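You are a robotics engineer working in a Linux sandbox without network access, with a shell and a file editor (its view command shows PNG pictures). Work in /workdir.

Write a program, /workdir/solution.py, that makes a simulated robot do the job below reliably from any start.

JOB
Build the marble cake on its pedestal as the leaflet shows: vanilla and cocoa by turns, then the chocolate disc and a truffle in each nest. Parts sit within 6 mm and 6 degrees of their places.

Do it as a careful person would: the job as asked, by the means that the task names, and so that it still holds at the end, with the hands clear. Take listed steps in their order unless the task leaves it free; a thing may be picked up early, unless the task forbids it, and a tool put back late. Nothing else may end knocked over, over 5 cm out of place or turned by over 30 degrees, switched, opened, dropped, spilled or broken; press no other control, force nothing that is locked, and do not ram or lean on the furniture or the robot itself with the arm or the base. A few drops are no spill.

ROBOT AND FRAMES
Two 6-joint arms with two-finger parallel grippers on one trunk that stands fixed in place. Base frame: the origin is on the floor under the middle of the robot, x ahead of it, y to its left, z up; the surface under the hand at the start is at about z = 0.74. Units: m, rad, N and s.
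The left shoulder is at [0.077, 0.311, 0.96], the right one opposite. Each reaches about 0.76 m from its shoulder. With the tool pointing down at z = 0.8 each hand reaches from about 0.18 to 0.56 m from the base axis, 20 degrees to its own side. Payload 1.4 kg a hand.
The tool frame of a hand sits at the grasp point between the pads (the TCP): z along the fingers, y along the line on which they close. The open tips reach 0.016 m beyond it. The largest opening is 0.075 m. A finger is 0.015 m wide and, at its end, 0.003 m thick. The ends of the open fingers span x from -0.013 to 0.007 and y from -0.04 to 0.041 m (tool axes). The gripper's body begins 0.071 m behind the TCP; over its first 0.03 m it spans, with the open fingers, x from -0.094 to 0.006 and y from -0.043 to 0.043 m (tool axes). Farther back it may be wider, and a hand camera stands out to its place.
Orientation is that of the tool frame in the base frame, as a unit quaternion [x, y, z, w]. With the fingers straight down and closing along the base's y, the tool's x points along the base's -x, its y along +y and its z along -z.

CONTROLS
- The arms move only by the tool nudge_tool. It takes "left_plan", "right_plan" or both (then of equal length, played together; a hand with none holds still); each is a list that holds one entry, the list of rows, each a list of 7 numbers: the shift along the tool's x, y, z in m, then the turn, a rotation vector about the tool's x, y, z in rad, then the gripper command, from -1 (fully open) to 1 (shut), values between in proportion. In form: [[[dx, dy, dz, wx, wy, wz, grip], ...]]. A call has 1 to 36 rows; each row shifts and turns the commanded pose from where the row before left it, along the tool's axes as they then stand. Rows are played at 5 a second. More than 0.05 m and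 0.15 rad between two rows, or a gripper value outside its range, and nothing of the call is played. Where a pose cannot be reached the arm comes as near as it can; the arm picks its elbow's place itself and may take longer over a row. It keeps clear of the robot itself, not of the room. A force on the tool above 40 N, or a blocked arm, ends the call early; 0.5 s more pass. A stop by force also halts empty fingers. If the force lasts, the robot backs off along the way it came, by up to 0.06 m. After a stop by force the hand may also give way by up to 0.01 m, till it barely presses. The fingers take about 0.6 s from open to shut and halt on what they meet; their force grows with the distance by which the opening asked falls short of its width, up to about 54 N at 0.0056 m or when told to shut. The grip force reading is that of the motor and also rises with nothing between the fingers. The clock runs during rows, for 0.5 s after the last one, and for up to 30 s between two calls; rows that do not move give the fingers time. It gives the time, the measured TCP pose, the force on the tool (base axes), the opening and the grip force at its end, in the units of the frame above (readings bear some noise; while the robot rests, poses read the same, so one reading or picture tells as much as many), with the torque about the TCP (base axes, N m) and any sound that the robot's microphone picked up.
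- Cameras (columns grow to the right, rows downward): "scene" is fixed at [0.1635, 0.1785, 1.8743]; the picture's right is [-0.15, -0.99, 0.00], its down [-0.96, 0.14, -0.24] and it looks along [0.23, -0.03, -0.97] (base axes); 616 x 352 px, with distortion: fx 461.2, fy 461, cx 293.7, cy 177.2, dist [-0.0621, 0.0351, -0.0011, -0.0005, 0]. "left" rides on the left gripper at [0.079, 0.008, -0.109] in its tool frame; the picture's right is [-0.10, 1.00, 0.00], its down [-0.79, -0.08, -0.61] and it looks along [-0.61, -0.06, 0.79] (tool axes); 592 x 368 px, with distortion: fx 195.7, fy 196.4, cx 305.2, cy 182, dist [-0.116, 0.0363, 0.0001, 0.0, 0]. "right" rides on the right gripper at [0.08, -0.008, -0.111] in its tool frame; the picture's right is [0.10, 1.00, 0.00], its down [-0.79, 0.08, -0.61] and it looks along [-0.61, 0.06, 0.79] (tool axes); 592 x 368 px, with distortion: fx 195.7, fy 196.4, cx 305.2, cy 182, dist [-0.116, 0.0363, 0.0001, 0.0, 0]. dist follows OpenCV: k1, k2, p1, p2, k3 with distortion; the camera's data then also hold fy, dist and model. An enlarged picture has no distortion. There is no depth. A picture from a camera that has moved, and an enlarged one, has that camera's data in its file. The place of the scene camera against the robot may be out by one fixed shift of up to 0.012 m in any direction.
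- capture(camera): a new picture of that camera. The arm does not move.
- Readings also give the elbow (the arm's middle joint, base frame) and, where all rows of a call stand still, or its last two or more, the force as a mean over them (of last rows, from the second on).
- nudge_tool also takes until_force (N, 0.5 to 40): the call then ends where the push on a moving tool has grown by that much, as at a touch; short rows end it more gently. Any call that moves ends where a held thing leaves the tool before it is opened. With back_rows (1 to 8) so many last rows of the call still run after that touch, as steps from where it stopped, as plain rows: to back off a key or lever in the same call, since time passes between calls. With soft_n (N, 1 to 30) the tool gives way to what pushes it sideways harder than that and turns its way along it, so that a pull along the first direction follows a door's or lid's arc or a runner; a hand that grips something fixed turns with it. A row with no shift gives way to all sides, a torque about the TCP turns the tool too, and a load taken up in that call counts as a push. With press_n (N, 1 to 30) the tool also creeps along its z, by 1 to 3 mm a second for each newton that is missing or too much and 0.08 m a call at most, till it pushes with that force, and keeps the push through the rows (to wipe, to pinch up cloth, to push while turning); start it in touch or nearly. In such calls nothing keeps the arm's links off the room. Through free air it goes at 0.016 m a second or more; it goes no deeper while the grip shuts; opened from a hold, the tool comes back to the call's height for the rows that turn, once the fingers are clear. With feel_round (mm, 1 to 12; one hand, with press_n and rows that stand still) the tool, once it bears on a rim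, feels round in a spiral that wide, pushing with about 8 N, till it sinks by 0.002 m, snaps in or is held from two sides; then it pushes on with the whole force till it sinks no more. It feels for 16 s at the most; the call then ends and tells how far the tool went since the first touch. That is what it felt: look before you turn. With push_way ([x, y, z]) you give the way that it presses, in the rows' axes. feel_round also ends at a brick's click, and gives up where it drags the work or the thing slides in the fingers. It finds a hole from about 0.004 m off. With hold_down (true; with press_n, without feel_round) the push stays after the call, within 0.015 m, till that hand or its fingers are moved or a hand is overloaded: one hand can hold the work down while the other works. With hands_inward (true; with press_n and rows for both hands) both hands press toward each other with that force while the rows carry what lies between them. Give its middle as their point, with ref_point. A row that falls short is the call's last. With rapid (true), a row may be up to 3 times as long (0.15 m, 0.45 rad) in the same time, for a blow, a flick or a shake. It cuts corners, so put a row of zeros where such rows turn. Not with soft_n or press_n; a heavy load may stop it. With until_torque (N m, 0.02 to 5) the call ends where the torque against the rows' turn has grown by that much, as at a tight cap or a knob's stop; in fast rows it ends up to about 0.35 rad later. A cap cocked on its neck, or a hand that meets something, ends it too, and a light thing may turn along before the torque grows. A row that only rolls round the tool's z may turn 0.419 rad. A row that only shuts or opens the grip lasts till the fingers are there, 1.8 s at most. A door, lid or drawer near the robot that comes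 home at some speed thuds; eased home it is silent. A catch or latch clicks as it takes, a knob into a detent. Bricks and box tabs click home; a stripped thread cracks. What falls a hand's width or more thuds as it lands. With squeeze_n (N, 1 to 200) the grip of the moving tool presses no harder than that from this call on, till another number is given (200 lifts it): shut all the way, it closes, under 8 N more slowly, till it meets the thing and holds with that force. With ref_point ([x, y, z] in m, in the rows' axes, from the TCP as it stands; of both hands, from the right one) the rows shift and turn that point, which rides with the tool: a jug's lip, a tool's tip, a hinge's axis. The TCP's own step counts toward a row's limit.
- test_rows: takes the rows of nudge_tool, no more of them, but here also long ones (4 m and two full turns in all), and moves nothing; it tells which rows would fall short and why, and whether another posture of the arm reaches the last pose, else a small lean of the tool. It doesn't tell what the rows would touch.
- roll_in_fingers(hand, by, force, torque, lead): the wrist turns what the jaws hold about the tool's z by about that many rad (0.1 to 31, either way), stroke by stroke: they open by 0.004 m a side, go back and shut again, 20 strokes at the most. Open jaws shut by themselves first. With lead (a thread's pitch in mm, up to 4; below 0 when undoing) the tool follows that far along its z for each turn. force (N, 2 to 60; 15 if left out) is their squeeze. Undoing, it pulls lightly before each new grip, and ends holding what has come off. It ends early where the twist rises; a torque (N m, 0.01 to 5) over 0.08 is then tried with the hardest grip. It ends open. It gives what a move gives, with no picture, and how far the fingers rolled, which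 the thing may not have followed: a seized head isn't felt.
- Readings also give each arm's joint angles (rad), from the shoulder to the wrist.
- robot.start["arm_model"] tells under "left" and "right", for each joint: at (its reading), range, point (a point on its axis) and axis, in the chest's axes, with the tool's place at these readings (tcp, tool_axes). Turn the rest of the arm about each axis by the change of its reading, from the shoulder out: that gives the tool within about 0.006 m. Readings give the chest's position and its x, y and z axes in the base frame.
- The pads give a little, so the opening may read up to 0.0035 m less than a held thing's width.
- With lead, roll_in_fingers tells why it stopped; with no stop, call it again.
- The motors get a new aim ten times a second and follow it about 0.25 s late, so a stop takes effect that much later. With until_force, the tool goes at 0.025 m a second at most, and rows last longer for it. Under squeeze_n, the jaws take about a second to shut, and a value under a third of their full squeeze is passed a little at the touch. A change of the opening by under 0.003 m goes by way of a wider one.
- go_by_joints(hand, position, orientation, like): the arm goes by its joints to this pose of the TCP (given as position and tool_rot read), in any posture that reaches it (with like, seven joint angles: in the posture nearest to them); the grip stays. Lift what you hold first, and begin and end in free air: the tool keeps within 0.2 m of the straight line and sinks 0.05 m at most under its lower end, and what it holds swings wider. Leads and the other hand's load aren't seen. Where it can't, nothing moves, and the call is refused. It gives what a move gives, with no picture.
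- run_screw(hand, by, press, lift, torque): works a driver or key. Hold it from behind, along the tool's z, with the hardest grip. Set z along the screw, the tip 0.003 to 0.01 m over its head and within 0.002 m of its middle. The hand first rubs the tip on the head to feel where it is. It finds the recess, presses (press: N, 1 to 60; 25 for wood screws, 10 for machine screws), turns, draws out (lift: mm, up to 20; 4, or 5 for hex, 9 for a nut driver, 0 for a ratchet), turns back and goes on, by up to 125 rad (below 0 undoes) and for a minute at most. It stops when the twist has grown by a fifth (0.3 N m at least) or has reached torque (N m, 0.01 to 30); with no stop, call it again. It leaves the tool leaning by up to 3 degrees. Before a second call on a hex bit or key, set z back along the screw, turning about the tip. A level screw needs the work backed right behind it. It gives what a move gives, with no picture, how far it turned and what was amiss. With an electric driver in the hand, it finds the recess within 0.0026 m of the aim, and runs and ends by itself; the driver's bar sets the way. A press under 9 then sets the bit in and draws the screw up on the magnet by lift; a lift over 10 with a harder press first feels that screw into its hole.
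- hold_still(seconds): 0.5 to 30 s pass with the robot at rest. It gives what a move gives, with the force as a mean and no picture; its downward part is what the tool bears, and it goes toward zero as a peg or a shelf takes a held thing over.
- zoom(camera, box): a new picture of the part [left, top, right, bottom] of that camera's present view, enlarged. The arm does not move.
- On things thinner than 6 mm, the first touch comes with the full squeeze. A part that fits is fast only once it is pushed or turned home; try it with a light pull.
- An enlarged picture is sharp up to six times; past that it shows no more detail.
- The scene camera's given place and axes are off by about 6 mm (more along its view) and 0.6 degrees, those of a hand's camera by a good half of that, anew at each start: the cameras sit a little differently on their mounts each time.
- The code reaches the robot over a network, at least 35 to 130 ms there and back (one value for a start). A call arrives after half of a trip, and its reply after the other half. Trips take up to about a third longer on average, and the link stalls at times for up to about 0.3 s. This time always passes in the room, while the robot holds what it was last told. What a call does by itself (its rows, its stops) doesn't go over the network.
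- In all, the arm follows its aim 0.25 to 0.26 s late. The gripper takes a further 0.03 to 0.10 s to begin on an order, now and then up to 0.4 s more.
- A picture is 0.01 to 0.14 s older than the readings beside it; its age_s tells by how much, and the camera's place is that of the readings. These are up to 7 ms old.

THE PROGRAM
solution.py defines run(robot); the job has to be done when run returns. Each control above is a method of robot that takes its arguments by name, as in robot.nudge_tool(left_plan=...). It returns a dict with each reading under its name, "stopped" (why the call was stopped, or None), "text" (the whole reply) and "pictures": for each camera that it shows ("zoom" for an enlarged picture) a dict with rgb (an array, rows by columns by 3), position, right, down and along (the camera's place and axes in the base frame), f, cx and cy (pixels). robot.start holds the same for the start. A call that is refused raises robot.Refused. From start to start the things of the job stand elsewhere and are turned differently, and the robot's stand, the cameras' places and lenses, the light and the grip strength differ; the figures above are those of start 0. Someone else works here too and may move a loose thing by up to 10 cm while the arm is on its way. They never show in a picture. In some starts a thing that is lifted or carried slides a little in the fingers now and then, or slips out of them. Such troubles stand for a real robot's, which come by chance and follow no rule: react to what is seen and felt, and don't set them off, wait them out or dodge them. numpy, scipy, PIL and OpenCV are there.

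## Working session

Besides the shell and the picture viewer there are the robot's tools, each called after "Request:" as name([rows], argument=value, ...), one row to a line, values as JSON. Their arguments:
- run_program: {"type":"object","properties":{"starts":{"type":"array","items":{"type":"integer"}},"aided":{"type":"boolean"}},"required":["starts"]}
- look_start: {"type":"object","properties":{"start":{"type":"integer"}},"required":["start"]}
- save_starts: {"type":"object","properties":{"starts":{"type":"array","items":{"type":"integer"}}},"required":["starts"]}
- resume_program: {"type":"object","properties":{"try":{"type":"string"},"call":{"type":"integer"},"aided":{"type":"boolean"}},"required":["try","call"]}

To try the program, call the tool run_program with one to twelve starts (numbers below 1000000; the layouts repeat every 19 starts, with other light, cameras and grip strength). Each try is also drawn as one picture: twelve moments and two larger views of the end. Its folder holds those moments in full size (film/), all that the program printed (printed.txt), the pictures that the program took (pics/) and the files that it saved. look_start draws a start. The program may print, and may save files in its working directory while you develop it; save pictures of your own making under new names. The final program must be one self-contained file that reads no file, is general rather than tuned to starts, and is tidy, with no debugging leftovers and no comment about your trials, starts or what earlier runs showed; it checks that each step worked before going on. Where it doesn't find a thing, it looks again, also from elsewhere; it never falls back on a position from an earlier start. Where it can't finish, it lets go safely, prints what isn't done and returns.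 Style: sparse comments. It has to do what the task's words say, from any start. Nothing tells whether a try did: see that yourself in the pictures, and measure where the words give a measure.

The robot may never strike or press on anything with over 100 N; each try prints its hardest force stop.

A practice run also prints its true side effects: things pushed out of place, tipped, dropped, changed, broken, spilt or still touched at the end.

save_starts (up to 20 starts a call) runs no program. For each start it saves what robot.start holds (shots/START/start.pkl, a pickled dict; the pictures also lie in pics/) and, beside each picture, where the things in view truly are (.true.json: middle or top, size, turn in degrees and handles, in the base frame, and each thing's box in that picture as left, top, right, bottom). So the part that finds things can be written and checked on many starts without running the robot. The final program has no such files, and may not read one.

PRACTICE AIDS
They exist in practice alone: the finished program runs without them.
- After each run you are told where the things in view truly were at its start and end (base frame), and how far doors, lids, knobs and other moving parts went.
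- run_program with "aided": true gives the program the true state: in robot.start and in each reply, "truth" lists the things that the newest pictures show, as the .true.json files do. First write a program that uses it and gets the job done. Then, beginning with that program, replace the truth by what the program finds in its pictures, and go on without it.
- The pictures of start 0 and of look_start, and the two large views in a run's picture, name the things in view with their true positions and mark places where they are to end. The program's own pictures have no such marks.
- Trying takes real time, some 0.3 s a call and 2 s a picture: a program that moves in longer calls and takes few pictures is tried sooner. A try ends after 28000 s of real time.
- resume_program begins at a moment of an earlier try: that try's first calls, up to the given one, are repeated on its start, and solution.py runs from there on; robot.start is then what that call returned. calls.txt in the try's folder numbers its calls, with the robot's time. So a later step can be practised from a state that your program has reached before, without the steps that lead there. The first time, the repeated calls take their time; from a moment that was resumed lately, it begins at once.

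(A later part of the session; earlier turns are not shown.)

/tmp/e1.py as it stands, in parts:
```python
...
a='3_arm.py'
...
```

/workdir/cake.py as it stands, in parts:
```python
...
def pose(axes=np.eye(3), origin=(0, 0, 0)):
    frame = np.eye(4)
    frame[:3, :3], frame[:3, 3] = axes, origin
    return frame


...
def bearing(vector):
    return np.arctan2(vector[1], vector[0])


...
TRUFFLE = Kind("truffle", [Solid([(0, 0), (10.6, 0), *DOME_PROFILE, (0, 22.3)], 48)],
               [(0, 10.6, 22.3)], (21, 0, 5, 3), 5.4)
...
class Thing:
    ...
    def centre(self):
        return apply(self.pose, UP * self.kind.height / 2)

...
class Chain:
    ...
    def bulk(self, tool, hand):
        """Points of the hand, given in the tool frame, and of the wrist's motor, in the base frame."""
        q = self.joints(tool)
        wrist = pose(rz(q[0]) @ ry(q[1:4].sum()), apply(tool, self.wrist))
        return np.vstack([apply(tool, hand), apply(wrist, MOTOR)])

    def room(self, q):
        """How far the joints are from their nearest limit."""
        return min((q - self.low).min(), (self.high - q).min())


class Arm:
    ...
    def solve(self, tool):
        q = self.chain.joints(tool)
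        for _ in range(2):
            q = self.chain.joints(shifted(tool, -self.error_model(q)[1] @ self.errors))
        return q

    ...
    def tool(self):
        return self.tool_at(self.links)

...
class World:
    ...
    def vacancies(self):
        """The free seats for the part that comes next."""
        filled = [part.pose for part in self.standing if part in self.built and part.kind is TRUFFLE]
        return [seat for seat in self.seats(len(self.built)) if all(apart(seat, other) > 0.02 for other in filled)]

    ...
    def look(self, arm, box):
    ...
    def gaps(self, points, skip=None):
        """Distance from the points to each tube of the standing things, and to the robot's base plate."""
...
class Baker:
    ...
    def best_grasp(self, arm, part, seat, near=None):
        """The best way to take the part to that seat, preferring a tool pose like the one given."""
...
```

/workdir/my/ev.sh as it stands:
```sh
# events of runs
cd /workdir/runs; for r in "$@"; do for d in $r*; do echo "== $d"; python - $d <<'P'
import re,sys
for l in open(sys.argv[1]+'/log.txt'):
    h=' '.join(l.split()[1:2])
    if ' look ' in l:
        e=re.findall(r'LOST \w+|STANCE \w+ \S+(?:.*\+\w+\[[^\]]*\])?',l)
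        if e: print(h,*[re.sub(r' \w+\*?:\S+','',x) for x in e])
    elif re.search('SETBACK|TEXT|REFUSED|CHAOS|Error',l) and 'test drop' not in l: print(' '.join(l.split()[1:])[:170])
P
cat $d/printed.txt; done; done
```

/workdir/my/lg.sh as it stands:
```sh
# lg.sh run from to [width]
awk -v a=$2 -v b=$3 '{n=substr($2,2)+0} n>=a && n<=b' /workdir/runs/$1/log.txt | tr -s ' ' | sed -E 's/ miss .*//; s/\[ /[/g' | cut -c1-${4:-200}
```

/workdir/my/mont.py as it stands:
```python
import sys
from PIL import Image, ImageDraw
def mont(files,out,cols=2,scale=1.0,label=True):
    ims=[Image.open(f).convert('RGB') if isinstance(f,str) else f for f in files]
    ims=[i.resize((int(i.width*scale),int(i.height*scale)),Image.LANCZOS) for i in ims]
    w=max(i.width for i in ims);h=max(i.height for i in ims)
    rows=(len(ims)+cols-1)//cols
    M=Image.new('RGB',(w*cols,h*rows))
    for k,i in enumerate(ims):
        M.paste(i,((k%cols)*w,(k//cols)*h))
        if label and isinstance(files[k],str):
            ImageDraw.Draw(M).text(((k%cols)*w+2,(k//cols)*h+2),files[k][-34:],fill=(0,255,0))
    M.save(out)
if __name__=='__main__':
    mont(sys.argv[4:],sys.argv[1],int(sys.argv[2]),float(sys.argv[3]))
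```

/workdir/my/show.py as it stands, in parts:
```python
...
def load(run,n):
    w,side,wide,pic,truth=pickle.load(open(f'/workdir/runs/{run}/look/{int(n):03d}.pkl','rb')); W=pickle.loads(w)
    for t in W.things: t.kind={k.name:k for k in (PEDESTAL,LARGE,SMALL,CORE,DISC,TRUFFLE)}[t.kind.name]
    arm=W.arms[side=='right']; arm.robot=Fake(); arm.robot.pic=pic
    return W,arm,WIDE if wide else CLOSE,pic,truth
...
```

Request:
run_program(starts=[81,82,85,86,90,94], aided=true)

```text
start 81: the program ran to its end; ended at 745 s after 547 calls; force stops 0; side effects: none; picture: runs/017_start81/film.png
truly, at the start (base frame, m): cake pedestal middle [0.311, 0.151, 0.76], turned 167.0 degrees; large vanilla ring middle [0.264, 0.516, 0.758], turned -88.0 degrees; small cocoa ring middle [0.259, -0.025, 0.758], turned -90.0 degrees; vanilla core middle [0.41, -0.125, 0.758], turned 139.0 degrees; large cocoa ring middle [0.27, 0.36, 0.758], turned -88.0 degrees; small vanilla ring middle [0.259, -0.145, 0.758], turned -90.0 degrees; cocoa core middle [0.424, -0.333, 0.754], turned -47.0 degrees; large vanilla ring middle [0.42, 0.522, 0.758], turned -88.0 degrees; small cocoa ring middle [0.379, -0.025, 0.758], turned -90.0 degrees; vanilla core middle [0.338, -0.336, 0.754], turned -173.0 degrees; marbled chocolate disc middle [0.426, 0.366, 0.761], turned -88.0 degrees; pink truffle middle [0.472, -0.003, 0.755], turned -90.0 degrees; pink truffle middle [0.492, -0.046, 0.755], turned 89.0 degrees; pink truffle middle [0.472, -0.113, 0.755], turned -90.0 degrees; pink truffle middle [0.472, -0.168, 0.755], turned -90.0 degrees; pink truffle middle [0.447, -0.23, 0.755], turned -150.0 degrees
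truly, at the end (base frame, m): cake pedestal middle [0.311, 0.151, 0.76], turned 167.0 degrees; large vanilla ring middle [0.309, 0.15, 0.794], turned -179.0 degrees; small cocoa ring middle [0.31, 0.15, 0.794], turned -61.0 degrees; vanilla core middle [0.311, 0.151, 0.794], turned 90.0 degrees; large cocoa ring middle [0.31, 0.151, 0.822], turned 164.0 degrees; small vanilla ring middle [0.31, 0.152, 0.822], turned -65.0 degrees; cocoa core middle [0.31, 0.151, 0.822], turned 63.0 degrees; large vanilla ring middle [0.309, 0.152, 0.85], turned -161.0 degrees; small cocoa ring middle [0.31, 0.152, 0.85], turned -106.0 degrees; vanilla core middle [0.31, 0.152, 0.85], turned -63.0 degrees; marbled chocolate disc middle [0.312, 0.152, 0.881], turned 125.0 degrees; pink truffle middle [0.326, 0.195, 0.881], turned -120.0 degrees; pink truffle middle [0.275, 0.18, 0.881], turned 119.0 degrees; pink truffle middle [0.357, 0.15, 0.881], turned -90.0 degrees; pink truffle middle [0.273, 0.126, 0.881], turned -78.0 degrees; pink truffle middle [0.325, 0.109, 0.881], turned 148.0 degrees

start 82: the program ran to its end; ended at 997 s after 706 calls; force stops 0; side effects: none; picture: runs/017_start82/film.png
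truly, at the start (base frame, m): cake pedestal middle [0.378, 0.156, 0.76], turned -92.0 degrees; large vanilla ring middle [0.256, 0.528, 0.758], turned -88.0 degrees; small cocoa ring middle [0.259, -0.025, 0.758], turned -90.0 degrees; vanilla core middle [0.306, -0.16, 0.758], turned -66.0 degrees; large cocoa ring middle [0.262, 0.372, 0.758], turned -88.0 degrees; small vanilla ring middle [0.428, -0.328, 0.754], turned 100.0 degrees; cocoa core middle [0.266, -0.302, 0.754], turned 18.0 degrees; large vanilla ring middle [0.412, 0.534, 0.758], turned -88.0 degrees; small cocoa ring middle [0.379, -0.025, 0.758], turned -90.0 degrees; vanilla core middle [0.377, -0.211, 0.758], turned -97.0 degrees; marbled chocolate disc middle [0.418, 0.378, 0.761], turned -88.0 degrees; pink truffle middle [0.463, -0.023, 0.755], turned -173.0 degrees; pink truffle middle [0.472, -0.058, 0.755], turned -90.0 degrees; pink truffle middle [0.472, -0.113, 0.755], turned -90.0 degrees; pink truffle middle [0.481, -0.163, 0.755], turned 56.0 degrees; pink truffle middle [0.472, -0.223, 0.755], turned -90.0 degrees
truly, at the end (base frame, m): cake pedestal middle [0.378, 0.156, 0.76], turned -92.0 degrees; large vanilla ring middle [0.378, 0.156, 0.794], turned -178.0 degrees; small cocoa ring middle [0.377, 0.156, 0.794], turned -59.0 degrees; vanilla core middle [0.378, 0.156, 0.794], turned -36.0 degrees; large cocoa ring middle [0.378, 0.157, 0.822], turned -179.0 degrees; small vanilla ring middle [0.378, 0.156, 0.822], turned -169.0 degrees; large vanilla ring middle [0.378, 0.157, 0.85], turned -147.0 degrees; small cocoa ring middle [0.376, 0.156, 0.85], turned -57.0 degrees; vanilla core middle [0.376, 0.155, 0.85], turned 50.0 degrees; marbled chocolate disc middle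 [0.378, 0.157, 0.881], turned -162.0 degrees; pink truffle middle [0.393, 0.113, 0.881], turned -161.0 degrees; pink truffle middle [0.393, 0.2, 0.881], turned -61.0 degrees; pink truffle middle [0.342, 0.183, 0.881], turned -45.0 degrees; pink truffle middle [0.424, 0.157, 0.881], turned 131.0 degrees; pink truffle middle [0.341, 0.13, 0.881], turned -7.0 degrees; large ring tray middle [0.345, 0.457, 0.745], turned -87.0 degrees

start 85: the program ran to its end; ended at 1139 s after 815 calls; force stops 0; side effects: none; picture: runs/017_start85/film.png
truly, at the start (base frame, m): cake pedestal middle [0.378, 0.223, 0.76], turned -93.0 degrees; large vanilla ring middle [0.256, 0.578, 0.758], turned -87.0 degrees; small cocoa ring middle [0.259, 0.025, 0.758], turned -90.0 degrees; vanilla core middle [0.376, -0.078, 0.758], turned -90.0 degrees; large cocoa ring middle [0.265, 0.422, 0.758], turned -87.0 degrees; small vanilla ring middle [0.273, -0.129, 0.758], turned 146.0 degrees; cocoa core middle [0.385, -0.156, 0.758], turned 54.0 degrees; large vanilla ring middle [0.412, 0.587, 0.758], turned -87.0 degrees; small cocoa ring middle [0.379, 0.025, 0.758], turned -90.0 degrees; vanilla core middle [0.453, -0.25, 0.754], turned 63.0 degrees; marbled chocolate disc middle [0.421, 0.431, 0.761], turned -87.0 degrees; pink truffle middle [0.472, 0.047, 0.755], turned -90.0 degrees; pink truffle middle [0.472, -0.008, 0.755], turned -90.0 degrees; pink truffle middle [0.472, -0.063, 0.755], turned -90.0 degrees; pink truffle middle [0.472, -0.118, 0.755], turned -90.0 degrees; pink truffle middle [0.472, -0.173, 0.755], turned -90.0 degrees
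truly, at the end (base frame, m): cake pedestal middle [0.378, 0.223, 0.76], turned -93.0 degrees; large vanilla ring middle [0.377, 0.221, 0.794], turned -167.0 degrees; small cocoa ring middle [0.377, 0.222, 0.794], turned -39.0 degrees; vanilla core middle [0.377, 0.224, 0.794], turned -60.0 degrees; large cocoa ring middle [0.378, 0.223, 0.822], turned 158.0 degrees; small vanilla ring middle [0.377, 0.224, 0.822], turned -155.0 degrees; cocoa core middle [0.378, 0.224, 0.822], turned 159.0 degrees; large vanilla ring middle [0.377, 0.224, 0.85], turned -151.0 degrees; small cocoa ring middle [0.377, 0.223, 0.85], turned -60.0 degrees; vanilla core middle [0.378, 0.223, 0.85], turned 153.0 degrees; marbled chocolate disc middle [0.377, 0.224, 0.881], turned -89.0 degrees; pink truffle middle [0.392, 0.181, 0.881], turned 67.0 degrees; pink truffle middle [0.39, 0.269, 0.881], turned -74.0 degrees; pink truffle middle [0.339, 0.251, 0.881], turned -58.0 degrees; pink truffle middle [0.423, 0.225, 0.881], turned -21.0 degrees; pink truffle middle [0.339, 0.197, 0.881], turned -60.0 degrees

start 86: the program ran to its end; ended at 1053 s after 729 calls; force stops 0; side effects: none; picture: runs/017_start86/film.png
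truly, at the start (base frame, m): cake pedestal middle [0.466, 0.217, 0.76], turned -95.0 degrees; large vanilla ring middle [0.388, 0.561, 0.758], turned -90.0 degrees; small cocoa ring middle [0.359, 0.025, 0.758], turned -90.0 degrees; vanilla core middle [0.354, -0.176, 0.758], turned 7.0 degrees; large cocoa ring middle [0.388, 0.405, 0.758], turned -90.0 degrees; small vanilla ring middle [0.359, -0.095, 0.758], turned -90.0 degrees; cocoa core middle [0.469, -0.251, 0.754], turned -168.0 degrees; large vanilla ring middle [0.544, 0.561, 0.758], turned -90.0 degrees; small cocoa ring middle [0.461, 0.04, 0.758], turned -176.0 degrees; vanilla core middle [0.467, -0.146, 0.758], turned 3.0 degrees; marbled chocolate disc middle [0.544, 0.405, 0.761], turned -90.0 degrees; pink truffle middle [0.572, 0.047, 0.755], turned -90.0 degrees; pink truffle middle [0.568, -0.019, 0.755], turned -2.0 degrees; pink truffle middle [0.572, -0.063, 0.755], turned -90.0 degrees; pink truffle middle [0.572, -0.118, 0.755], turned -90.0 degrees; pink truffle middle [0.569, -0.197, 0.755], turned -7.0 degrees
truly, at the end (base frame, m): cake pedestal middle [0.466, 0.217, 0.76], turned -95.0 degrees; large vanilla ring middle [0.466, 0.217, 0.794], turned -161.0 degrees; small cocoa ring middle [0.466, 0.218, 0.794], turned -59.0 degrees; vanilla core middle [0.466, 0.217, 0.794], turned 38.0 degrees; large cocoa ring middle [0.466, 0.218, 0.822], turned -136.0 degrees; small vanilla ring middle [0.465, 0.218, 0.822], turned -75.0 degrees; cocoa core middle [0.465, 0.217, 0.822], turned -104.0 degrees; large vanilla ring middle [0.466, 0.218, 0.85], turned -148.0 degrees; small cocoa ring middle [0.466, 0.217, 0.85], turned -149.0 degrees; vanilla core middle [0.465, 0.218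, 0.85], turned 55.0 degrees; marbled chocolate disc middle [0.466, 0.217, 0.881], turned -91.0 degrees; pink truffle middle [0.48, 0.262, 0.881], turned -28.0 degrees; pink truffle middle [0.48, 0.174, 0.881], turned -81.0 degrees; pink truffle middle [0.429, 0.244, 0.881], turned -86.0 degrees; pink truffle middle [0.511, 0.216, 0.881], turned -58.0 degrees; pink truffle middle [0.428, 0.191, 0.881], turned -6.0 degrees

start 90: the program ran to its end; ended at 765 s after 575 calls; force stops 0; side effects: none; picture: runs/017_start90/film.png
truly, at the start (base frame, m): cake pedestal middle [0.384, 0.205, 0.76], turned -90.0 degrees; large vanilla ring middle [0.265, 0.57, 0.758], turned -89.0 degrees; small cocoa ring middle [0.259, 0.025, 0.758], turned -90.0 degrees; vanilla core middle [0.24, -0.254, 0.754], turned -1.0 degrees; large cocoa ring middle [0.267, 0.414, 0.758], turned -89.0 degrees; small vanilla ring middle [0.259, -0.095, 0.758], turned -90.0 degrees; cocoa core middle [0.363, -0.131, 0.758], turned -65.0 degrees; large vanilla ring middle [0.421, 0.572, 0.758], turned -89.0 degrees; small cocoa ring middle [0.379, 0.025, 0.758], turned -90.0 degrees; vanilla core middle [0.334, -0.253, 0.754], turned -43.0 degrees; marbled chocolate disc middle [0.423, 0.416, 0.761], turned -89.0 degrees; pink truffle middle [0.472, 0.047, 0.755], turned -90.0 degrees; pink truffle middle [0.495, 0.0, 0.755], turned -117.0 degrees; pink truffle middle [0.472, -0.063, 0.755], turned -90.0 degrees; pink truffle middle [0.477, -0.156, 0.755], turned -7.0 degrees; pink truffle middle [0.461, -0.237, 0.751], turned -178.0 degrees
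truly, at the end (base frame, m): cake pedestal middle [0.384, 0.205, 0.76], turned -90.0 degrees; large vanilla ring middle [0.384, 0.205, 0.794], turned -165.0 degrees; small cocoa ring middle [0.384, 0.204, 0.794], turned -19.0 degrees; vanilla core middle [0.383, 0.204, 0.794], turned 90.0 degrees; large cocoa ring middle [0.383, 0.204, 0.822], turned -165.0 degrees; small vanilla ring middle [0.384, 0.205, 0.822], turned -25.0 degrees; cocoa core middle [0.385, 0.205, 0.822], turned -31.0 degrees; large vanilla ring middle [0.384, 0.206, 0.85], turned -158.0 degrees; small cocoa ring middle [0.383, 0.205, 0.85], turned -56.0 degrees; vanilla core middle [0.383, 0.206, 0.85], turned 31.0 degrees; marbled chocolate disc middle [0.384, 0.205, 0.881], turned -91.0 degrees; pink truffle middle [0.399, 0.25, 0.881], turned -105.0 degrees; pink truffle middle [0.346, 0.232, 0.881], turned -146.0 degrees; pink truffle middle [0.43, 0.205, 0.881], turned -44.0 degrees; pink truffle middle [0.347, 0.179, 0.881], turned 14.0 degrees; pink truffle middle [0.396, 0.161, 0.881], turned 166.0 degrees

start 94: the program ran to its end; ended at 813 s after 579 calls; force stops 0; side effects: none; picture: runs/017_start94/film.png
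truly, at the start (base frame, m): cake pedestal middle [0.434, 0.255, 0.76], turned -90.0 degrees; large vanilla ring middle [0.328, 0.636, 0.758], turned -95.0 degrees; small cocoa ring middle [0.309, 0.075, 0.758], turned -90.0 degrees; vanilla core middle [0.423, -0.054, 0.758], turned -177.0 degrees; large cocoa ring middle [0.314, 0.481, 0.758], turned -95.0 degrees; small vanilla ring middle [0.309, -0.045, 0.758], turned -90.0 degrees; cocoa core middle [0.518, -0.201, 0.754], turned -179.0 degrees; large vanilla ring middle [0.483, 0.622, 0.758], turned -95.0 degrees; small cocoa ring middle [0.429, 0.075, 0.758], turned -90.0 degrees; vanilla core middle [0.402, -0.245, 0.754], turned 147.0 degrees; marbled chocolate disc middle [0.469, 0.467, 0.761], turned -95.0 degrees; pink truffle middle [0.522, 0.097, 0.755], turned -90.0 degrees; pink truffle middle [0.522, 0.042, 0.755], turned -90.0 degrees; pink truffle middle [0.522, -0.013, 0.755], turned -90.0 degrees; pink truffle middle [0.522, -0.068, 0.755], turned -90.0 degrees; pink truffle middle [0.522, -0.123, 0.755], turned -90.0 degrees
truly, at the end (base frame, m): cake pedestal middle [0.434, 0.255, 0.76], turned -90.0 degrees; large vanilla ring middle [0.434, 0.255, 0.794], turned -152.0 degrees; small cocoa ring middle [0.435, 0.256, 0.794], turned -56.0 degrees; vanilla core middle [0.436, 0.256, 0.794], turned -148.0 degrees; large cocoa ring middle [0.433, 0.254, 0.822], turned -157.0 degrees; small vanilla ring middle [0.433, 0.256, 0.822], turned -47.0 degrees; cocoa core middle [0.434, 0.255, 0.822], turned -110.0 degrees; large vanilla ring middle [0.433, 0.254, 0.85], turned -110.0 degrees; small cocoa ring middle [0.434, 0.254, 0.85], turned -77.0 degrees; vanilla core middle [0.434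, 0.253, 0.85], turned -123.0 degrees; marbled chocolate disc middle [0.434, 0.255, 0.881], turned -164.0 degrees; pink truffle middle [0.449, 0.297, 0.881], turned -75.0 degrees; pink truffle middle [0.397, 0.283, 0.881], turned -62.0 degrees; pink truffle middle [0.48, 0.253, 0.881], turned -14.0 degrees; pink truffle middle [0.396, 0.229, 0.881], turned -60.0 degrees; pink truffle middle [0.447, 0.211, 0.881], turned -46.0 degrees
```

```bash
cd /workdir && cp cake.py solution.py; rm my/chaos.txt; sh my/ev.sh 017 | grep -v TEXT | cut -c1-110
```

```text
== 017_start81
#78 CHAOS drop cv8 [343.7 -60.9 785.8]
#86 STANCE cv8 -1.00>0.00 +cv8[ 309.4 -111.6  742.8]
#118 CHAOS drop Lc3 [306.4 257.7 826.4]
#126 STANCE Lc3 -1.00>0.58 +Lc3[305.3 255.9 777.8]
#184 CHAOS drop cc9 [282. -24.3 783.8]
#193 STANCE cc9 -1.00>0.00 +cc9[284.1 -25.4 742.9]
#382 CHAOS drop t12 [ 447.5 -101.2 758.1]
#390 STANCE t12 -1.00>0.00 +t12[ 448.8 -101.3  742.8]
#402 SETBACK the fingers did not get round the truffle (pink)
#469 CHAOS drop t11 [338.6 -29.8 759.7]
#478 STANCE t11 -1.00>0.00 +t11[339.4 -29.1 742.7]
== 017_start82
#97 CHAOS drop Lc3 [380.5 159.2 829.9]
#105 STANCE Lc3 -1.00>0.00 +Lc3[378.2 160.9 807. ]
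#233 CHAOS drop sc5 [398.9 41. 880. ]
#241 STANCE sc5 -1.00>0.52 +sc5[396.1  51.3 763.6]
#296 CHAOS drop cv10 [381.9 160. 895.1]
#304 STANCE cv10 -1.00>0.48 +cv10[384.3 161.3 854.1]
#335 CHAOS drop D1 [380. 153.7 879.7]
#343 STANCE D1 -1.00>0.00 +D1[374.6 145.7 863.6]
#371 SETBACK the fingers did not get round the truffle (pink)
#378 LOST t13
#384 CHAOS drop t14 [425.1 168.5 913.3]
#393 STANCE t13 -1.00>0.00 +t13[384.1 -32.5 742.8]
#398 STANCE t14 -1.00>0.50 +t14[423.8 150.  880. ]
#402 STANCE t14 0.54>1.66
#404 STANCE t14 1.66>1.64
#502 CHAOS drop t12 [441.9 -99.9 765.6]
#510 STANCE t12 -1.00>0.00 +t12[ 441.7 -100.1  742.7]
#587 CHAOS drop t15 [335.3 32.9 804.2]
#595 STANCE t15 -1.00>1.60 +t15[339.4 -71.1 752.4]
#617 STANCE t15 0.00>1.60
#634 SETBACK the left hand has no room to put down the truffle (pink)
== 017_start85
#34 CHAOS drop Lv4 [302.2 527.3 787.6]
#42 STANCE Lv4 -1.00>0.00 +Lv4[302.7 526.4 772.4]
#73 CHAOS drop sc5 [319.9 99.4 825.1]
#81 STANCE sc5 -1.00>0.18 +sc5[317.7 107.5 747.2]
#110 CHAOS drop cv8 [364.2 -74.4 780.2]
#119 STANCE cv8 -1.00>0.00 +cv8[361.5 -71.3 742.8]
#150 CHAOS drop Lc3 [346.1 306.7 830.4]
#158 STANCE Lc3 -1.00>0.61 +Lc3[344.2 323.4 778.5]
#190 CHAOS drop sv6 [366.1 224.3 853.7]
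#198 STANCE sv6 -1.00>0.09 +sv6[364.8 224.3 809.4]
#198 SETBACK the left hand has no way to take the small ring (vanilla)
#206 STANCE sv6 -1.00>0.00 +sv6[367.7 224.4 805.4]
#239 CHAOS drop cc9 [353.3 84.5 822.9]
#247 STANCE cc9 -1.00>0.36 +cc9[297.1  92.5 750.2]
#278 CHAOS drop Lv2 [410.9 546.1 766.9]
#286 STANCE Lv2 -1.00>0.07 +Lv2[410.6 546.2 747.3]
#298 SETBACK the left arm stopped: stopped in row 2 (left hand): the held thing left the tool; the commanded p
#304 STANCE Lv2 -1.00>0.08 +Lv2[409.6 542.  747.7]
#362 CHAOS drop cv10 [316.6 2.1 763. ]
#371 STANCE cv10 -1.00>0.00 +cv10[311.   -6.5 743. ]
#406 CHAOS drop D1 [412.7 408.2 800.9]
#414 STANCE D1 -1.00>0.00 +D1[411.2 410.8 744.8]
#447 CHAOS drop t11 [384.4 268.4 920.6]
#455 STANCE t11 -1.00>0.00 +t11[389.6 273.7 867.3]
#457 STANCE t11 0.00>1.62
#457 SETBACK the left hand has no way to take the truffle (pink)
#461 STANCE t11 -1.00>0.00 +t11[388.4 273.5 869.1]
#469 STANCE t11 0.00>1.64
#469 SETBACK the truffle (pink) is not where it was
#476 SETBACK the left hand has no way to take the truffle (pink)
#480 STANCE t11 -1.00>0.00 +t11[389.2 274.  867.3]
#484 STANCE t11 0.00>1.61
#484 SETBACK the left hand has no way to take the truffle (pink)
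#488 STANCE t11 -1.00>0.00 +t11[388.5 273.2 868.7]
#492 STANCE t11 0.00>1.61
#492 SETBACK the left hand has no way to take the truffle (pink)
#496 STANCE t11 -1.00>0.00 +t11[388.5 273.2 868.7]
#500 STANCE t11 0.00>1.61
#500 SETBACK the left hand has no way to take the truffle (pink)
#504 STANCE t11 -1.00>1.61 +t11[396.7 278.1 876. ]
#589 STANCE t11 0.02>1.57
#642 CHAOS drop t14 [412.1 220.4 893. ]
#651 STANCE t14 -1.00>1.61 +t14[406.7 218.3 879.6]
#733 CHAOS drop t15 [327. 10.4 782.3]
#741 STANCE t15 -1.00>0.00 +t15[325.3  11.  742.7]
== 017_start86
#35 CHAOS drop Lv2 [454.2 397. 795.5]
#43 STANCE Lv2 -1.00>0.20 +Lv2[456.8 393.6 765.6]
#95 CHAOS drop cv8 [340.5 29.1 767. ]
#104 STANCE cv8 -1.00>0.00 +cv8[342.6  19.2 742.7]
#184 CHAOS drop cc9 [396.7 -73. 768.3]
#192 STANCE cc9 -1.00>0.00 +cc9[397.3 -78.7 742.7]
#255 CHAOS drop sc7 [461.1 227.2 895.5]
#263 STANCE sc7 -1.00>0.00 +sc7[458.4 223.6 836.5]
#275 CHAOS drop cv10 [352.8 -11.3 759.9]
#284 STANCE cv10 -1.00>0.00 +cv10[351.2 -13.3 743.1]
#318 CHAOS drop D1 [518.4 347.3 880.7]
#326 STANCE D1 -1.00>0.07 +D1[524.  363.5 747.9]
#379 CHAOS drop t11 [343.1 16.9 771.5]
#387 STANCE t11 -1.00>0.00 +t11[342.   17.3 742.8]
#416 CHAOS drop t15 [426.5 5.8 763. ]
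#426 STANCE t15 -1.00>0.00 +t15[450.  -3. 743.]
#456 SETBACK the truffle (pink) has slipped from the fingers
#457 SETBACK the right arm stopped: stopped in row 2 (right hand): the held thing left the tool; the commanded
#465 STANCE t13 -1.00>1.61 +t13[578.7 -55.7 751.8]
#468 STANCE t15 0.00>1.62
#488 STANCE t15 0.00>1.62
#516 STANCE t13 0.00>1.62
#577 CHAOS drop t12 [345.9 0.4 763.8]
#586 STANCE t12 -1.00>0.00 +t12[353.9  -4.6 742.7]
#671 SETBACK the left hand has no room to put down the truffle (pink)
#685 SETBACK the truffle (pink) did not come to rest over its place
== 017_start90
#34 CHAOS drop Lv4 [376. 403.3 793.9]
#42 STANCE Lv4 -1.00>0.00 +Lv4[394.1 409.7 748. ] LOST D1
#44 STANCE D1 -1.00>0.00 +D1[416.7 416.7 742.6]
#74 CHAOS drop sc5 [328.4 98. 823.8]
#82 STANCE sc5 -1.00>0.21 +sc5[315.   97.  747.6]
#182 CHAOS drop sv6 [348.2 31.2 807.8]
#190 STANCE sv6 -1.00>0.53 +sv6[330.8  37.3 764.2]
#229 CHAOS drop cc9 [ 375.2 -102.3 770.7]
#238 STANCE cc9 -1.00>0.00 +cc9[373.6 -97.  742.8]
#270 CHAOS drop Lv2 [437.9 517.4 788. ]
#278 STANCE Lv2 -1.00>0.10 +Lv2[437.9 517.3 747.4]
#367 CHAOS drop D1 [414.8 414.6 766.4]
#375 STANCE D1 -1.00>0.00 +D1[414.5 415.4 742.3]
#451 CHAOS drop t13 [320.5 -2. 760.1]
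#460 STANCE t13 -1.00>0.00 +t13[320.8  -1.  742.8]
#491 CHAOS drop t12 [375.7 -49.5 760. ]
#499 STANCE t12 -1.00>0.00 +t12[377.2 -50.4 742.8]
== 017_start94
#34 CHAOS drop Lv4 [403.6 528.5 787.7]
#42 STANCE Lv4 -1.00>0.00 +Lv4[403.5 529.4 771.7]
#54 SETBACK the fingers did not get round the large ring (vanilla)
#84 CHAOS drop sc5 [372. 131.8 822.2]
#92 STANCE sc5 -1.00>0.22 +sc5[369.5 145.  749.7]
#121 CHAOS drop cv10 [435.3 255.7 827.6]
#129 STANCE cv10 -1.00>0.00 +cv10[436.  255.  779.7]
#157 CHAOS drop sv6 [421.1 144. 851.8]
#165 STANCE sv6 -1.00>0.11 +sv6[419.1 145.2 776.3]
#203 CHAOS drop cc9 [358.9 -19.4 761.9]
#212 STANCE cc9 -1.00>0.00 +cc9[358.1 -21.3 743. ]
#266 CHAOS drop sc7 [431.5 250. 879.2]
#274 STANCE sc7 -1.00>0.30 +sc7[429.8 250.5 852.1]
#331 CHAOS drop cv8 [386. 76.1 806.9]
#339 STANCE cv8 -1.00>0.00 +cv8[385.3  76.5 743.2]
#394 CHAOS drop t11 [450.1 299.3 920.8]
#402 STANCE t11 -1.00>0.00 +t11[450.1 297.  868.9]
```

```bash
cd /workdir && sh my/lg.sh 017_start82 356 378 330 | grep -v "grasp" | sed 's/ lead .*//; s/^ *[0-9.]* //' | cut -c1-200; echo;  sh my/lg.sh 017_start81 390 402 330 | grep -v "grasp" | sed 's/ lead .*//; s/^ *[0-9.]* //' | cut -c1-200
```

```text
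#356 look l W 0.1s [0. 0. -0. 0.1 -0. 0.1] hold [-0. 0. -0. 0. -0.3 -0.1] H:.92/.92/217 P0:.82/.82/80 Lv2:.92/.92/24 Lc3:.96/.96/24 Lv4:1.00/1.00/22 t11:1.00/1.00/48 t13:1.00/1.00/74 t14:1.00/1.00/35
#357 gap 0.035 0.0353 0.0
#358 glide [0.9 0.4 -0.8 -3.2 0.4 0.7] open 0.0353
#359 look l W 0.1s [-0.3 0. 0. -0.1 0.9 -0.9] P0:.91/.91/69 D1:.87/.87/255 Lv2:.76/.76/21 Lc3:.86/.86/21 Lv4:1.00/1.00/17 t11:1.00/1.00/84 t12:1.00/1.00/84 t13:.99/.99/78 t14:1.00/1.00/71
#359 PLACED D1 (array([0.9, 0.8, 0.2]), 4)
#359 STEP 10 1
#359 PICK left t14 [467.8 -20.5 743. ] 0
#360 travel l [468.1 -16.8 804.2] err [4.9 -7. 1.9 -6.6 -15.7 -0.7] q [-0.66, 1.1, 0.57, -1.83, -0.26, -0.94] open 0.0353
#361 look l W 0.0s [1.2 0.2 0.3 -0.5 -2.6 1.3] t11:.95/.94/64 t12:.88/.88/34 t13:1.00/1.00/84 t14:1.00/1.00/80
#362 adj [6. -7.1 19.2 -7.7 -17.9 -1.6] -> [2.4 -0.5 2.4 6.3 -9.2 -9.3] want [0. 4. 68. -43. 8. -7.]
#363 look l C 0.0s [-0.4 0. -0.2 0.4 0.3 -0.2] t11:1.00/1.00/47 t13:.95/.94/55 t14:.97/.97/76
#364 adj [1.4 -0.8 22.4 7. -9.4 -10.1] -> [2.1 -1.6 4.5 1.2 -19. -0.5] want [0. 21. 50. -73. 0. 17.]
#365 adj [2.1 -1.6 6.5 1.2 -19. -0.5] -> [-0.2 0.3 2.8 8.6 -6. -1.7] want [0. 14. -4. 7. 0. 0.]
#366 adj [-0.2 0.3 2.8 8.6 -6. -1.7] -> [1.5 -0.6 2.9 2.7 -14.3 2.1] want [0. 6. 4. -13. 0. 7.]
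#367 adj [1.5 -0.6 2.9 2.7 -14.3 2.1] -> [1.7 -0.7 2.5 1.1 -12.6 1. ] want [0. 9. -7. 7. 0. 0.]
#368 adj [1.7 -0.7 2.5 1.1 -12.6 1. ] -> [1.6 -0.6 2.5 1.4 -12.7 1.1] want [0. 6. -4. 7. 0. 0.]
#369 adj [1.6 -0.6 2.5 1.4 -12.7 1.1] -> [-0.3 1.8 2.1 10.6 -1.1 1.1] want [0. 7. -4. 7. 0. 0.]
#370 adj [-0.3 1.8 2.1 10.6 -1.1 1.1] -> [1. 0.3 2.2 7.6 -1.5 18.8] want [0. 6. -4. -9. 0. 25.]
#371 adj [1. 0.3 2.2 7.6 -1.5 18.8] -> [-2.3 1.7 -4.6 7.5 6.2 17.4] want [0. -6. 21. -20. -7. 0.]
#371 SETBACK the fingers did not get round the truffle (pink)
#371 STEP 10 2
#373 glide [-2. 1.4 -6. 6.1 10.2 -7.6] open 0.0357
#374 PICK left t14 [467.8 -20.4 742.9] 0
#375 travel l [468.2 -16.8 804.2] err [-3.2 1.8 -6.2 13.7 13.4 2.7] q [-0.65, 1.09, 0.62, -1.83, -0.27, -0.95] open 0.0357
#376 look l W 0.0s [-0.4 -0.3 0.2 -0.1 0.4 -0.6] t11:1.00/.99/37 t13:1.00/.99/50 t14:1.00/.99/80
#377 adj [-3.9 2. 11.1 13.5 13.2 2. ] -> [-0.2 -1. 1.8 4.3 -1.9 -10.9] want [0. 21. 4. -34. 0. -15.]
#378 look l C 0.1s [0.3 -0. -0.1 0.1 -0.1 -0.1] t11:1.00/1.00/46 t13:.00/.00/51 t13*:.00/.00/51 t13*:.00/.00/51 t13*:.00/.00/51 t13*:.00/.00/47 t13*:.00/.00/53 t13*:.00/.00/50 t13*:.00/.00/57 t13*:.00

#390 look r W 0.2s [-0.3 0.1 0.2 0.6 0.6 0.1] t11:1.00/1.00/72 t15:1.00/1.00/72 t12*:1.00/1.00/76 STANCE t12 -1.00>0.00 +t12[448.8 -101.3 742.8]
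#390 PICK right t12 [448.8 -101.3 742.8] 0
#391 travel r [446. -102.7 803.6] err [-2.2 -1.1 1. -0.5 9.4 0.5] q [0.48, 0.84, 1.07, -2.04, 0.01, -0.0] open 0.0349
#392 look r W 0.0s [-0. -0.9 0. -1.2 0. -0.3] t11:1.00/.99/76 t12:1.00/1.00/76 t15:1.00/1.00/80
#393 adj [-1.6 -2.2 18.4 -1. 6.7 -2. ] -> [0.7 0.7 0.6 6. 3. 0.7] want [0. 32. 18. -57. 7. 0.]
#394 look r C 0.0s [0.4 -0. 0.2 0. -0.1 0.3] t11:1.00/.99/80 t12:1.00/1.00/80
#395 adj [1.6 0.3 20.9 5.9 1.6 -0.6] -> [0. 0.4 0.5 11.4 -4.1 -7.9] want [0. 32. 31. -62. 0. -12.]
#396 adj [0. 0.4 2.5 11.4 -4.1 -7.9] -> [-3.1 -1. -2.7 4.2 11.6 -5.5] want [0. 12. -11. 7. 0. 9.]
#397 adj [-3.1 -1. -2.7 4.2 11.6 -5.5] -> [-2.1 -1.1 -1.3 1.6 10. 2.8] want [0. 0. -13. 7. 0. 13.]
#398 adj [-2.1 -1.1 -1.3 1.6 10. 2.8] -> [-2.2 -1.3 -1.4 3.6 10.4 1.6] want [0. 0. 0. -9. 0. 0.]
#399 adj [-2.2 -1.3 -1.4 3.6 10.4 1.6] -> [1.1 0.4 -1.7 8.4 -2.8 2. ] want [0. 0. 0. -9. 0. 0.]
#400 adj [1.1 0.4 -1.7 8.4 -2.8 2. ] -> [1.7 0.8 -1.8 9. -5.5 -1.5] want [0. 0. 0. 0. 0. -7.]
#401 adj [1.7 0.8 -1.8 9. -5.5 -1.5] -> [1.8 0.8 -1.7 12.4 -6.3 -2.7] want [0. 0. 0. 8. 0. 0.]
#402 adj [1.8 0.8 -1.7 12.4 -6.3 -2.7] -> [-3.2 -2. -3.2 4.3 8.3 -5.8] want [0. -6. 4. 7. 0. 0.]
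#402 SETBACK the fingers did not get round the truffle (pink)
#402 STEP 12 3
```

```bash
cd /workdir && cat my/show.py; cat > my/t2.py <<'E'
import sys; sys.path[:0]=['/workdir/my']
from show import *
for n in (457,504):
    W,arm,box,pic,t0=load('017_start85',n); W.look(arm,box)
    B=Baker.__new__(Baker); B.left,B.right=W.arms; B.world=W; B.tries=Counter()
    p=[t for t in W.known if t.kind is TRUFFLE and t.centre[2]>.85][0]
    print(n,p.centre*1e3,'axis',round(bearing(p.pose[:3,2]),2),'radial',round(bearing(p.centre-arm.chain.base),2),'lim',arm.chain.low.round(2).tolist(),arm.chain.high.round(2).tolist())
    pc=Baker.pose_cost
    def f(s,a,tool,hand,skip):
        c=pc(s,a,tool,hand,skip)
        if tool[2,3]>.85: q=a.solve(tool); print('  ',q.round(2).tolist(),round(a.chain.room(q),2),round(1e3*W.gaps(a.chain.bulk(tool,hand),skip).min(),1),round(c,1)) if abs(q[5])<2.2 else 0
        return c
    Baker.pose_cost=f; print(B.best_grasp(arm,p,W.vacancies()[0]).cost); Baker.pose_cost=pc
E
python my/t2.py; python my/show.py 017_start85 455 457
```

```text
import sys,pickle; sys.path[:0]=['/workdir','/workdir/my']
import cakedev as C
from cakedev import *
from mont import *
class Fake:
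    def zoom(s,camera,box): return {'pictures':{'zoom':s.pic}}
def load(run,n):
    w,side,wide,pic,truth=pickle.load(open(f'/workdir/runs/{run}/look/{int(n):03d}.pkl','rb')); W=pickle.loads(w)
    for t in W.things: t.kind={k.name:k for k in (PEDESTAL,LARGE,SMALL,CORE,DISC,TRUFFLE)}[t.kind.name]
    arm=W.arms[side=='right']; arm.robot=Fake(); arm.robot.pic=pic
    return W,arm,WIDE if wide else CLOSE,pic,truth
def replay(run,n,k=1.5,verbose=True):
    W,arm,box,pic,truth=load(run,n); W.map_ground=lambda v:None; f=W.measure; notes=[]
    def m(arm,view,t,ex):
        r=f(arm,view,t,ex)
        if r.count: notes.append(f'{short(t)}{"" if ex is STILL else "*"}:{r.share:.2f}/{merit(r):.2f}/{r.count}')
        return r
    W.measure=m; view=W.look(arm,box)
    if verbose: print(run,n,*notes)
    im=overlay(W,view,pic['rgb'],k); cv2.putText(im,f'{run} {n}',(5,15),0,.5,(255,255,0))
    return Image.fromarray(im)
if __name__=='__main__':
    out=[]; run=None; items=[]
    for a in sys.argv[1:]:
        if '_' in a: run=a
        else: items.append((run,a))
    mont([replay(r,n,1.5 if len(items)<=4 else 1) for r,n in items],'/workdir/my/a.png',min(len(items),2 if len(items)<=4 else 3))
457 [396.  273.5 868.2] axis 1.86 radial -0.08 lim [-2.98, -1.5, 0.45, -4.4, -1.5, -2.02] [2.54, 2.02, 2.77, -1.41, 1.5, 2.02]
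   [-0.01, 0.28, 1.65, -1.96, 0.09, 1.89] 0.13 -4.0 inf
   [-0.15, 0.32, 1.6, -2.03, -0.09, -1.11] 0.62 -3.9 inf
   [0.04, 0.26, 1.69, -2.01, -0.01, 1.84] 0.18 -3.9 inf
   [-0.2, 0.36, 1.55, -1.98, 0.0, -1.07] 0.58 -3.9 inf
   [-0.06, 0.31, 1.6, -1.9, 0.18, 1.95] 0.07 -4.1 inf
   [-0.11, 0.28, 1.64, -2.06, -0.18, -1.15] 0.66 -4.0 inf
   [-0.11, 0.34, 1.55, -1.84, 0.27, 2.0] 0.01 -4.3 inf
   [-0.06, 0.25, 1.68, -2.1, -0.28, -1.19] 0.69 -4.2 inf
   [-0.16, 0.39, 1.5, -1.77, 0.35, 2.07] -0.05 -5.1 inf
   [-0.01, 0.23, 1.71, -2.13, -0.37, -1.24] 0.73 -5.1 inf
   [-0.2, 0.44, 1.44, -1.69, 0.42, 2.13] -0.11 -4.8 inf
   [0.04, 0.21, 1.74, -2.16, -0.48, -1.28] 0.74 -4.8 inf
   [0.09, 0.21, 1.77, -2.18, -0.58, -1.32] 0.7 -5.1 inf
   [0.15, 0.21, 1.8, -2.2, -0.68, -1.37] 0.65 -4.9 inf
   [0.2, 0.22, 1.82, -2.21, -0.78, -1.42] 0.6 -4.6 inf
   [0.11, 0.25, 1.74, -2.08, -0.15, 1.76] 0.26 -4.8 inf
   [-0.26, 0.44, 1.48, -1.9, 0.13, -1.0] 0.5 -4.9 inf
   [0.19, 0.25, 1.78, -2.13, -0.3, 1.69] 0.33 -4.6 inf
   [-0.31, 0.52, 1.4, -1.81, 0.25, -0.93] 0.41 -4.5 inf
   [0.25, 0.28, 1.82, -2.18, -0.45, 1.62] 0.4 -4.8 inf
   [-0.36, 0.62, 1.32, -1.71, 0.35, -0.86] 0.31 -4.7 inf
   [0.29, 0.31, 1.83, -2.2, -0.55, 1.58] 0.44 -4.9 inf
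   [-0.38, 0.68, 1.26, -1.65, 0.42, -0.81] 0.24 -5.0 inf
inf
504 [386.9 272.8 875.6] axis -2.64 radial -0.08 lim [-2.98, -1.5, 0.45, -4.4, -1.5, -2.02] [2.54, 2.02, 2.77, -1.41, 1.5, 2.02]
   [-0.04, 0.32, 1.57, -2.03, 0.05, 0.55] 0.62 -3.1 inf
   [-0.02, 0.4, 1.47, -1.93, 0.0, 0.53] 0.52 -3.2 inf
   [-0.07, 0.24, 1.66, -2.13, 0.11, 0.57] 0.72 -3.1 inf
   [-0.1, 0.17, 1.75, -2.23, 0.17, 0.59] 0.82 -3.1 inf
   [-0.13, 0.1, 1.84, -2.33, 0.23, 0.6] 0.93 -3.1 inf
   [-0.16, 0.04, 1.93, -2.44, 0.3, 0.61] 0.84 -3.1 inf
   [-0.2, -0.02, 2.02, -2.54, 0.37, 0.62] 0.75 -3.1 inf
   [-0.24, -0.07, 2.11, -2.66, 0.45, 0.63] 0.67 -3.1 inf
   [-0.28, -0.1, 2.19, -2.78, 0.53, 0.62] 0.58 -3.1 inf
   [0.02, 0.52, 1.32, -1.76, -0.07, 0.49] 0.36 -3.2 inf
   [0.04, 0.66, 1.16, -1.6, -0.13, 0.45] 0.19 -3.2 inf
   [0.06, 0.79, 1.0, -1.44, -0.18, 0.41] 0.03 -3.2 inf
   [0.08, 0.88, 0.91, -1.33, -0.21, 0.38] -0.08 -3.2 inf
inf
017_start85 455 P0:0.93/0.93/70 D1:0.89/0.89/223 Lv2:0.29/0.29/14 t12:1.00/1.00/80 t13:1.00/1.00/84 t11*:0.74/0.74/70 t11*:0.79/0.79/76 t11*:0.53/0.52/80 t11*:0.69/0.68/77 t11*:0.70/0.69/86 t11*:0.65/0.64/71 t11*:0.77/0.77/88 t11*:0.77/0.77/88 t11*:0.54/0.53/83 t11*:0.71/0.70/80 t11*:0.14/0.14/64 t11*:0.11/0.11/64 t11*:0.09/0.09/92 t11*:0.08/0.08/84 t11*:0.06/0.06/79 t11*:0.15/0.15/71 t11*:0.07/0.07/92 t11*:0.12/0.12/92 t11*:0.08/0.08/71 t11*:0.17/0.17/92 t11*:0.00/0.00/23 t11*:0.00/0.00/23 t11*:0.00/0.00/32 t11*:0.00/0.00/47 t11*:0.00/0.00/32 t11*:0.00/0.00/47 t11*:0.00/0.00/43 t11*:0.00/0.00/39 t11*:0.00/0.00/33 t11*:0.00/0.00/31 t11*:0.12/0.12/50 t11*:0.15/0.15/47 t11*:0.11/0.11/81 t11*:0.08/0.08/71 t11*:0.10/0.10/92 t11*:0.12/0.12/92 t11*:0.07/0.07/84 t11*:0.11/0.11/82 t11*:0.08/0.08/88 t11*:0.00/0.00/15 t11*:0.00/0.00/17 t11*:0.00/0.00/15 t11*:0.00/0.00/15 t11*:0.55/0.54/33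 t11*:0.92/0.91/50 t11*:0.84/0.83/37 t11*:0.87/0.87/39 t11*:0.87/0.87/38 t11*:0.66/0.66/41 t11*:0.84/0.84/44 t11*:0.90/0.90/52 t11*:0.90/0.90/50 t11*:0.73/0.73/33 t11*:0.88/0.87/32 t11*:0.54/0.54/37 t11*:0.86/0.86/36 t11*:0.44/0.44/84 t11*:0.44/0.44/84 t11*:0.44/0.43/80 t11*:0.41/0.41/80 t11*:0.42/0.42/92 t11*:0.44/0.44/88 t11*:0.49/0.49/67 t11*:0.50/0.50/84 t11*:0.45/0.45/92 t11*:0.42/0.42/88 t11*:0.84/0.84/38 t11*:0.87/0.86/38 t11*:0.63/0.63/41 t11*:0.84/0.84/44 t11*:0.87/0.86/31 t11*:0.91/0.90/32 t11*:0.65/0.64/34 t11*:0.83/0.83/36 t11*:0.89/0.89/36 t11*:0.60/0.59/42 t11*:0.90/0.90/41 t11*:0.98/0.98/47 t11*:0.85/0.85/46 t11*:0.69/0.69/29 t11*:0.90/0.90/30 t11*:0.50/0.50/34 t11*:0.94/0.94/33 t11*:0.91/0.91/35 t11*:0.88/0.88/34 t11*:0.65/0.65/37 t11*:0.52/0.51/33 t11*:0.98/0.97/47 t11*:0.90/0.90/31 t11*:0.97/0.97/32 t11*:0.38/0.38/84 t11*:0.39/0.39/84 t11*:0.39/0.38/80 t11*:0.39/0.39/80 t11*:0.41/0.41/92 t11*:0.38/0.37/88 t11*:0.38/0.38/60 t11*:0.43/0.43/84 t11*:0.42/0.42/92 t11*:0.34/0.34/88 t11*:0.79/0.79/33 t11*:0.88/0.87/32 t11*:0.62/0.62/37 t11*:0.82/0.82/38 t11*:1.00/1.00/45 t11*:0.77/0.77/39 t11*:0.72/0.72/25 t11*:0.96/0.96/27 t11*:0.58/0.58/26 t11*:1.00/1.00/29 t11*:1.00/1.00/29 t11*:0.33/0.33/84 t11*:0.33/0.33/84 t11*:0.46/0.45/80 t11*:0.50/0.50/80 t11*:0.40/0.40/92 t11*:0.37/0.37/83 t11*:0.48/0.48/48 t11*:0.48/0.47/84 t11*:0.59/0.58/92 t11*:0.49/0.49/88 t11*:0.82/0.82/28 t11*:0.85/0.85/27 t11*:0.67/0.67/30 t11*:0.79/0.79/34 t11*:0.85/0.85/41 t11*:0.76/0.75/37 t11*:0.68/0.68/22 t11*:1.00/1.00/22 t11*:0.41/0.41/22 t11*:1.00/1.00/26 t11*:0.41/0.41/66 t11*:0.37/0.37/84 t11*:0.47/0.47/59 t11*:0.41/0.41/80 t11*:0.45/0.45/83 t11*:0.52/0.51/81 t11*:0.45/0.45/66 t11*:0.49/0.48/72 t11*:0.54/0.54/72 t11*:0.62/0.61/92 t11*:0.77/0.77/69 t11*:0.82/0.81/76 t11*:0.60/0.60/78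 t11*:0.63/0.63/79 t11*:0.74/0.74/74 t11*:0.65/0.64/71 t11*:0.75/0.74/88 t11*:0.77/0.77/88 t11*:0.63/0.62/86 t11*:0.71/0.71/80 t11*:0.35/0.35/62 t11*:0.44/0.43/64 t11*:0.44/0.44/50 t11*:0.31/0.31/64 t11*:0.39/0.39/66 t11*:0.46/0.46/70 t11*:0.54/0.54/59 t11*:0.32/0.32/65 t11*:0.35/0.35/86 t11*:0.32/0.32/88
017_start85 457 P0:0.95/0.95/86 D1:0.98/0.97/245 Lv2:0.85/0.84/26 Lc3:0.79/0.79/24 Lv4:0.90/0.90/21 t11:0.60/0.59/67 t11*:0.67/0.67/66 t11*:0.67/0.67/67 t11*:0.83/0.82/76 t11*:0.66/0.66/71 t11*:0.66/0.66/88 t11*:0.81/0.81/70 t11*:0.90/0.87/59 t11*:0.77/0.77/88 t11*:0.86/0.85/88 t11*:0.61/0.61/92 t11*:0.58/0.58/77 t12:1.00/1.00/84 t13:1.00/1.00/84
```

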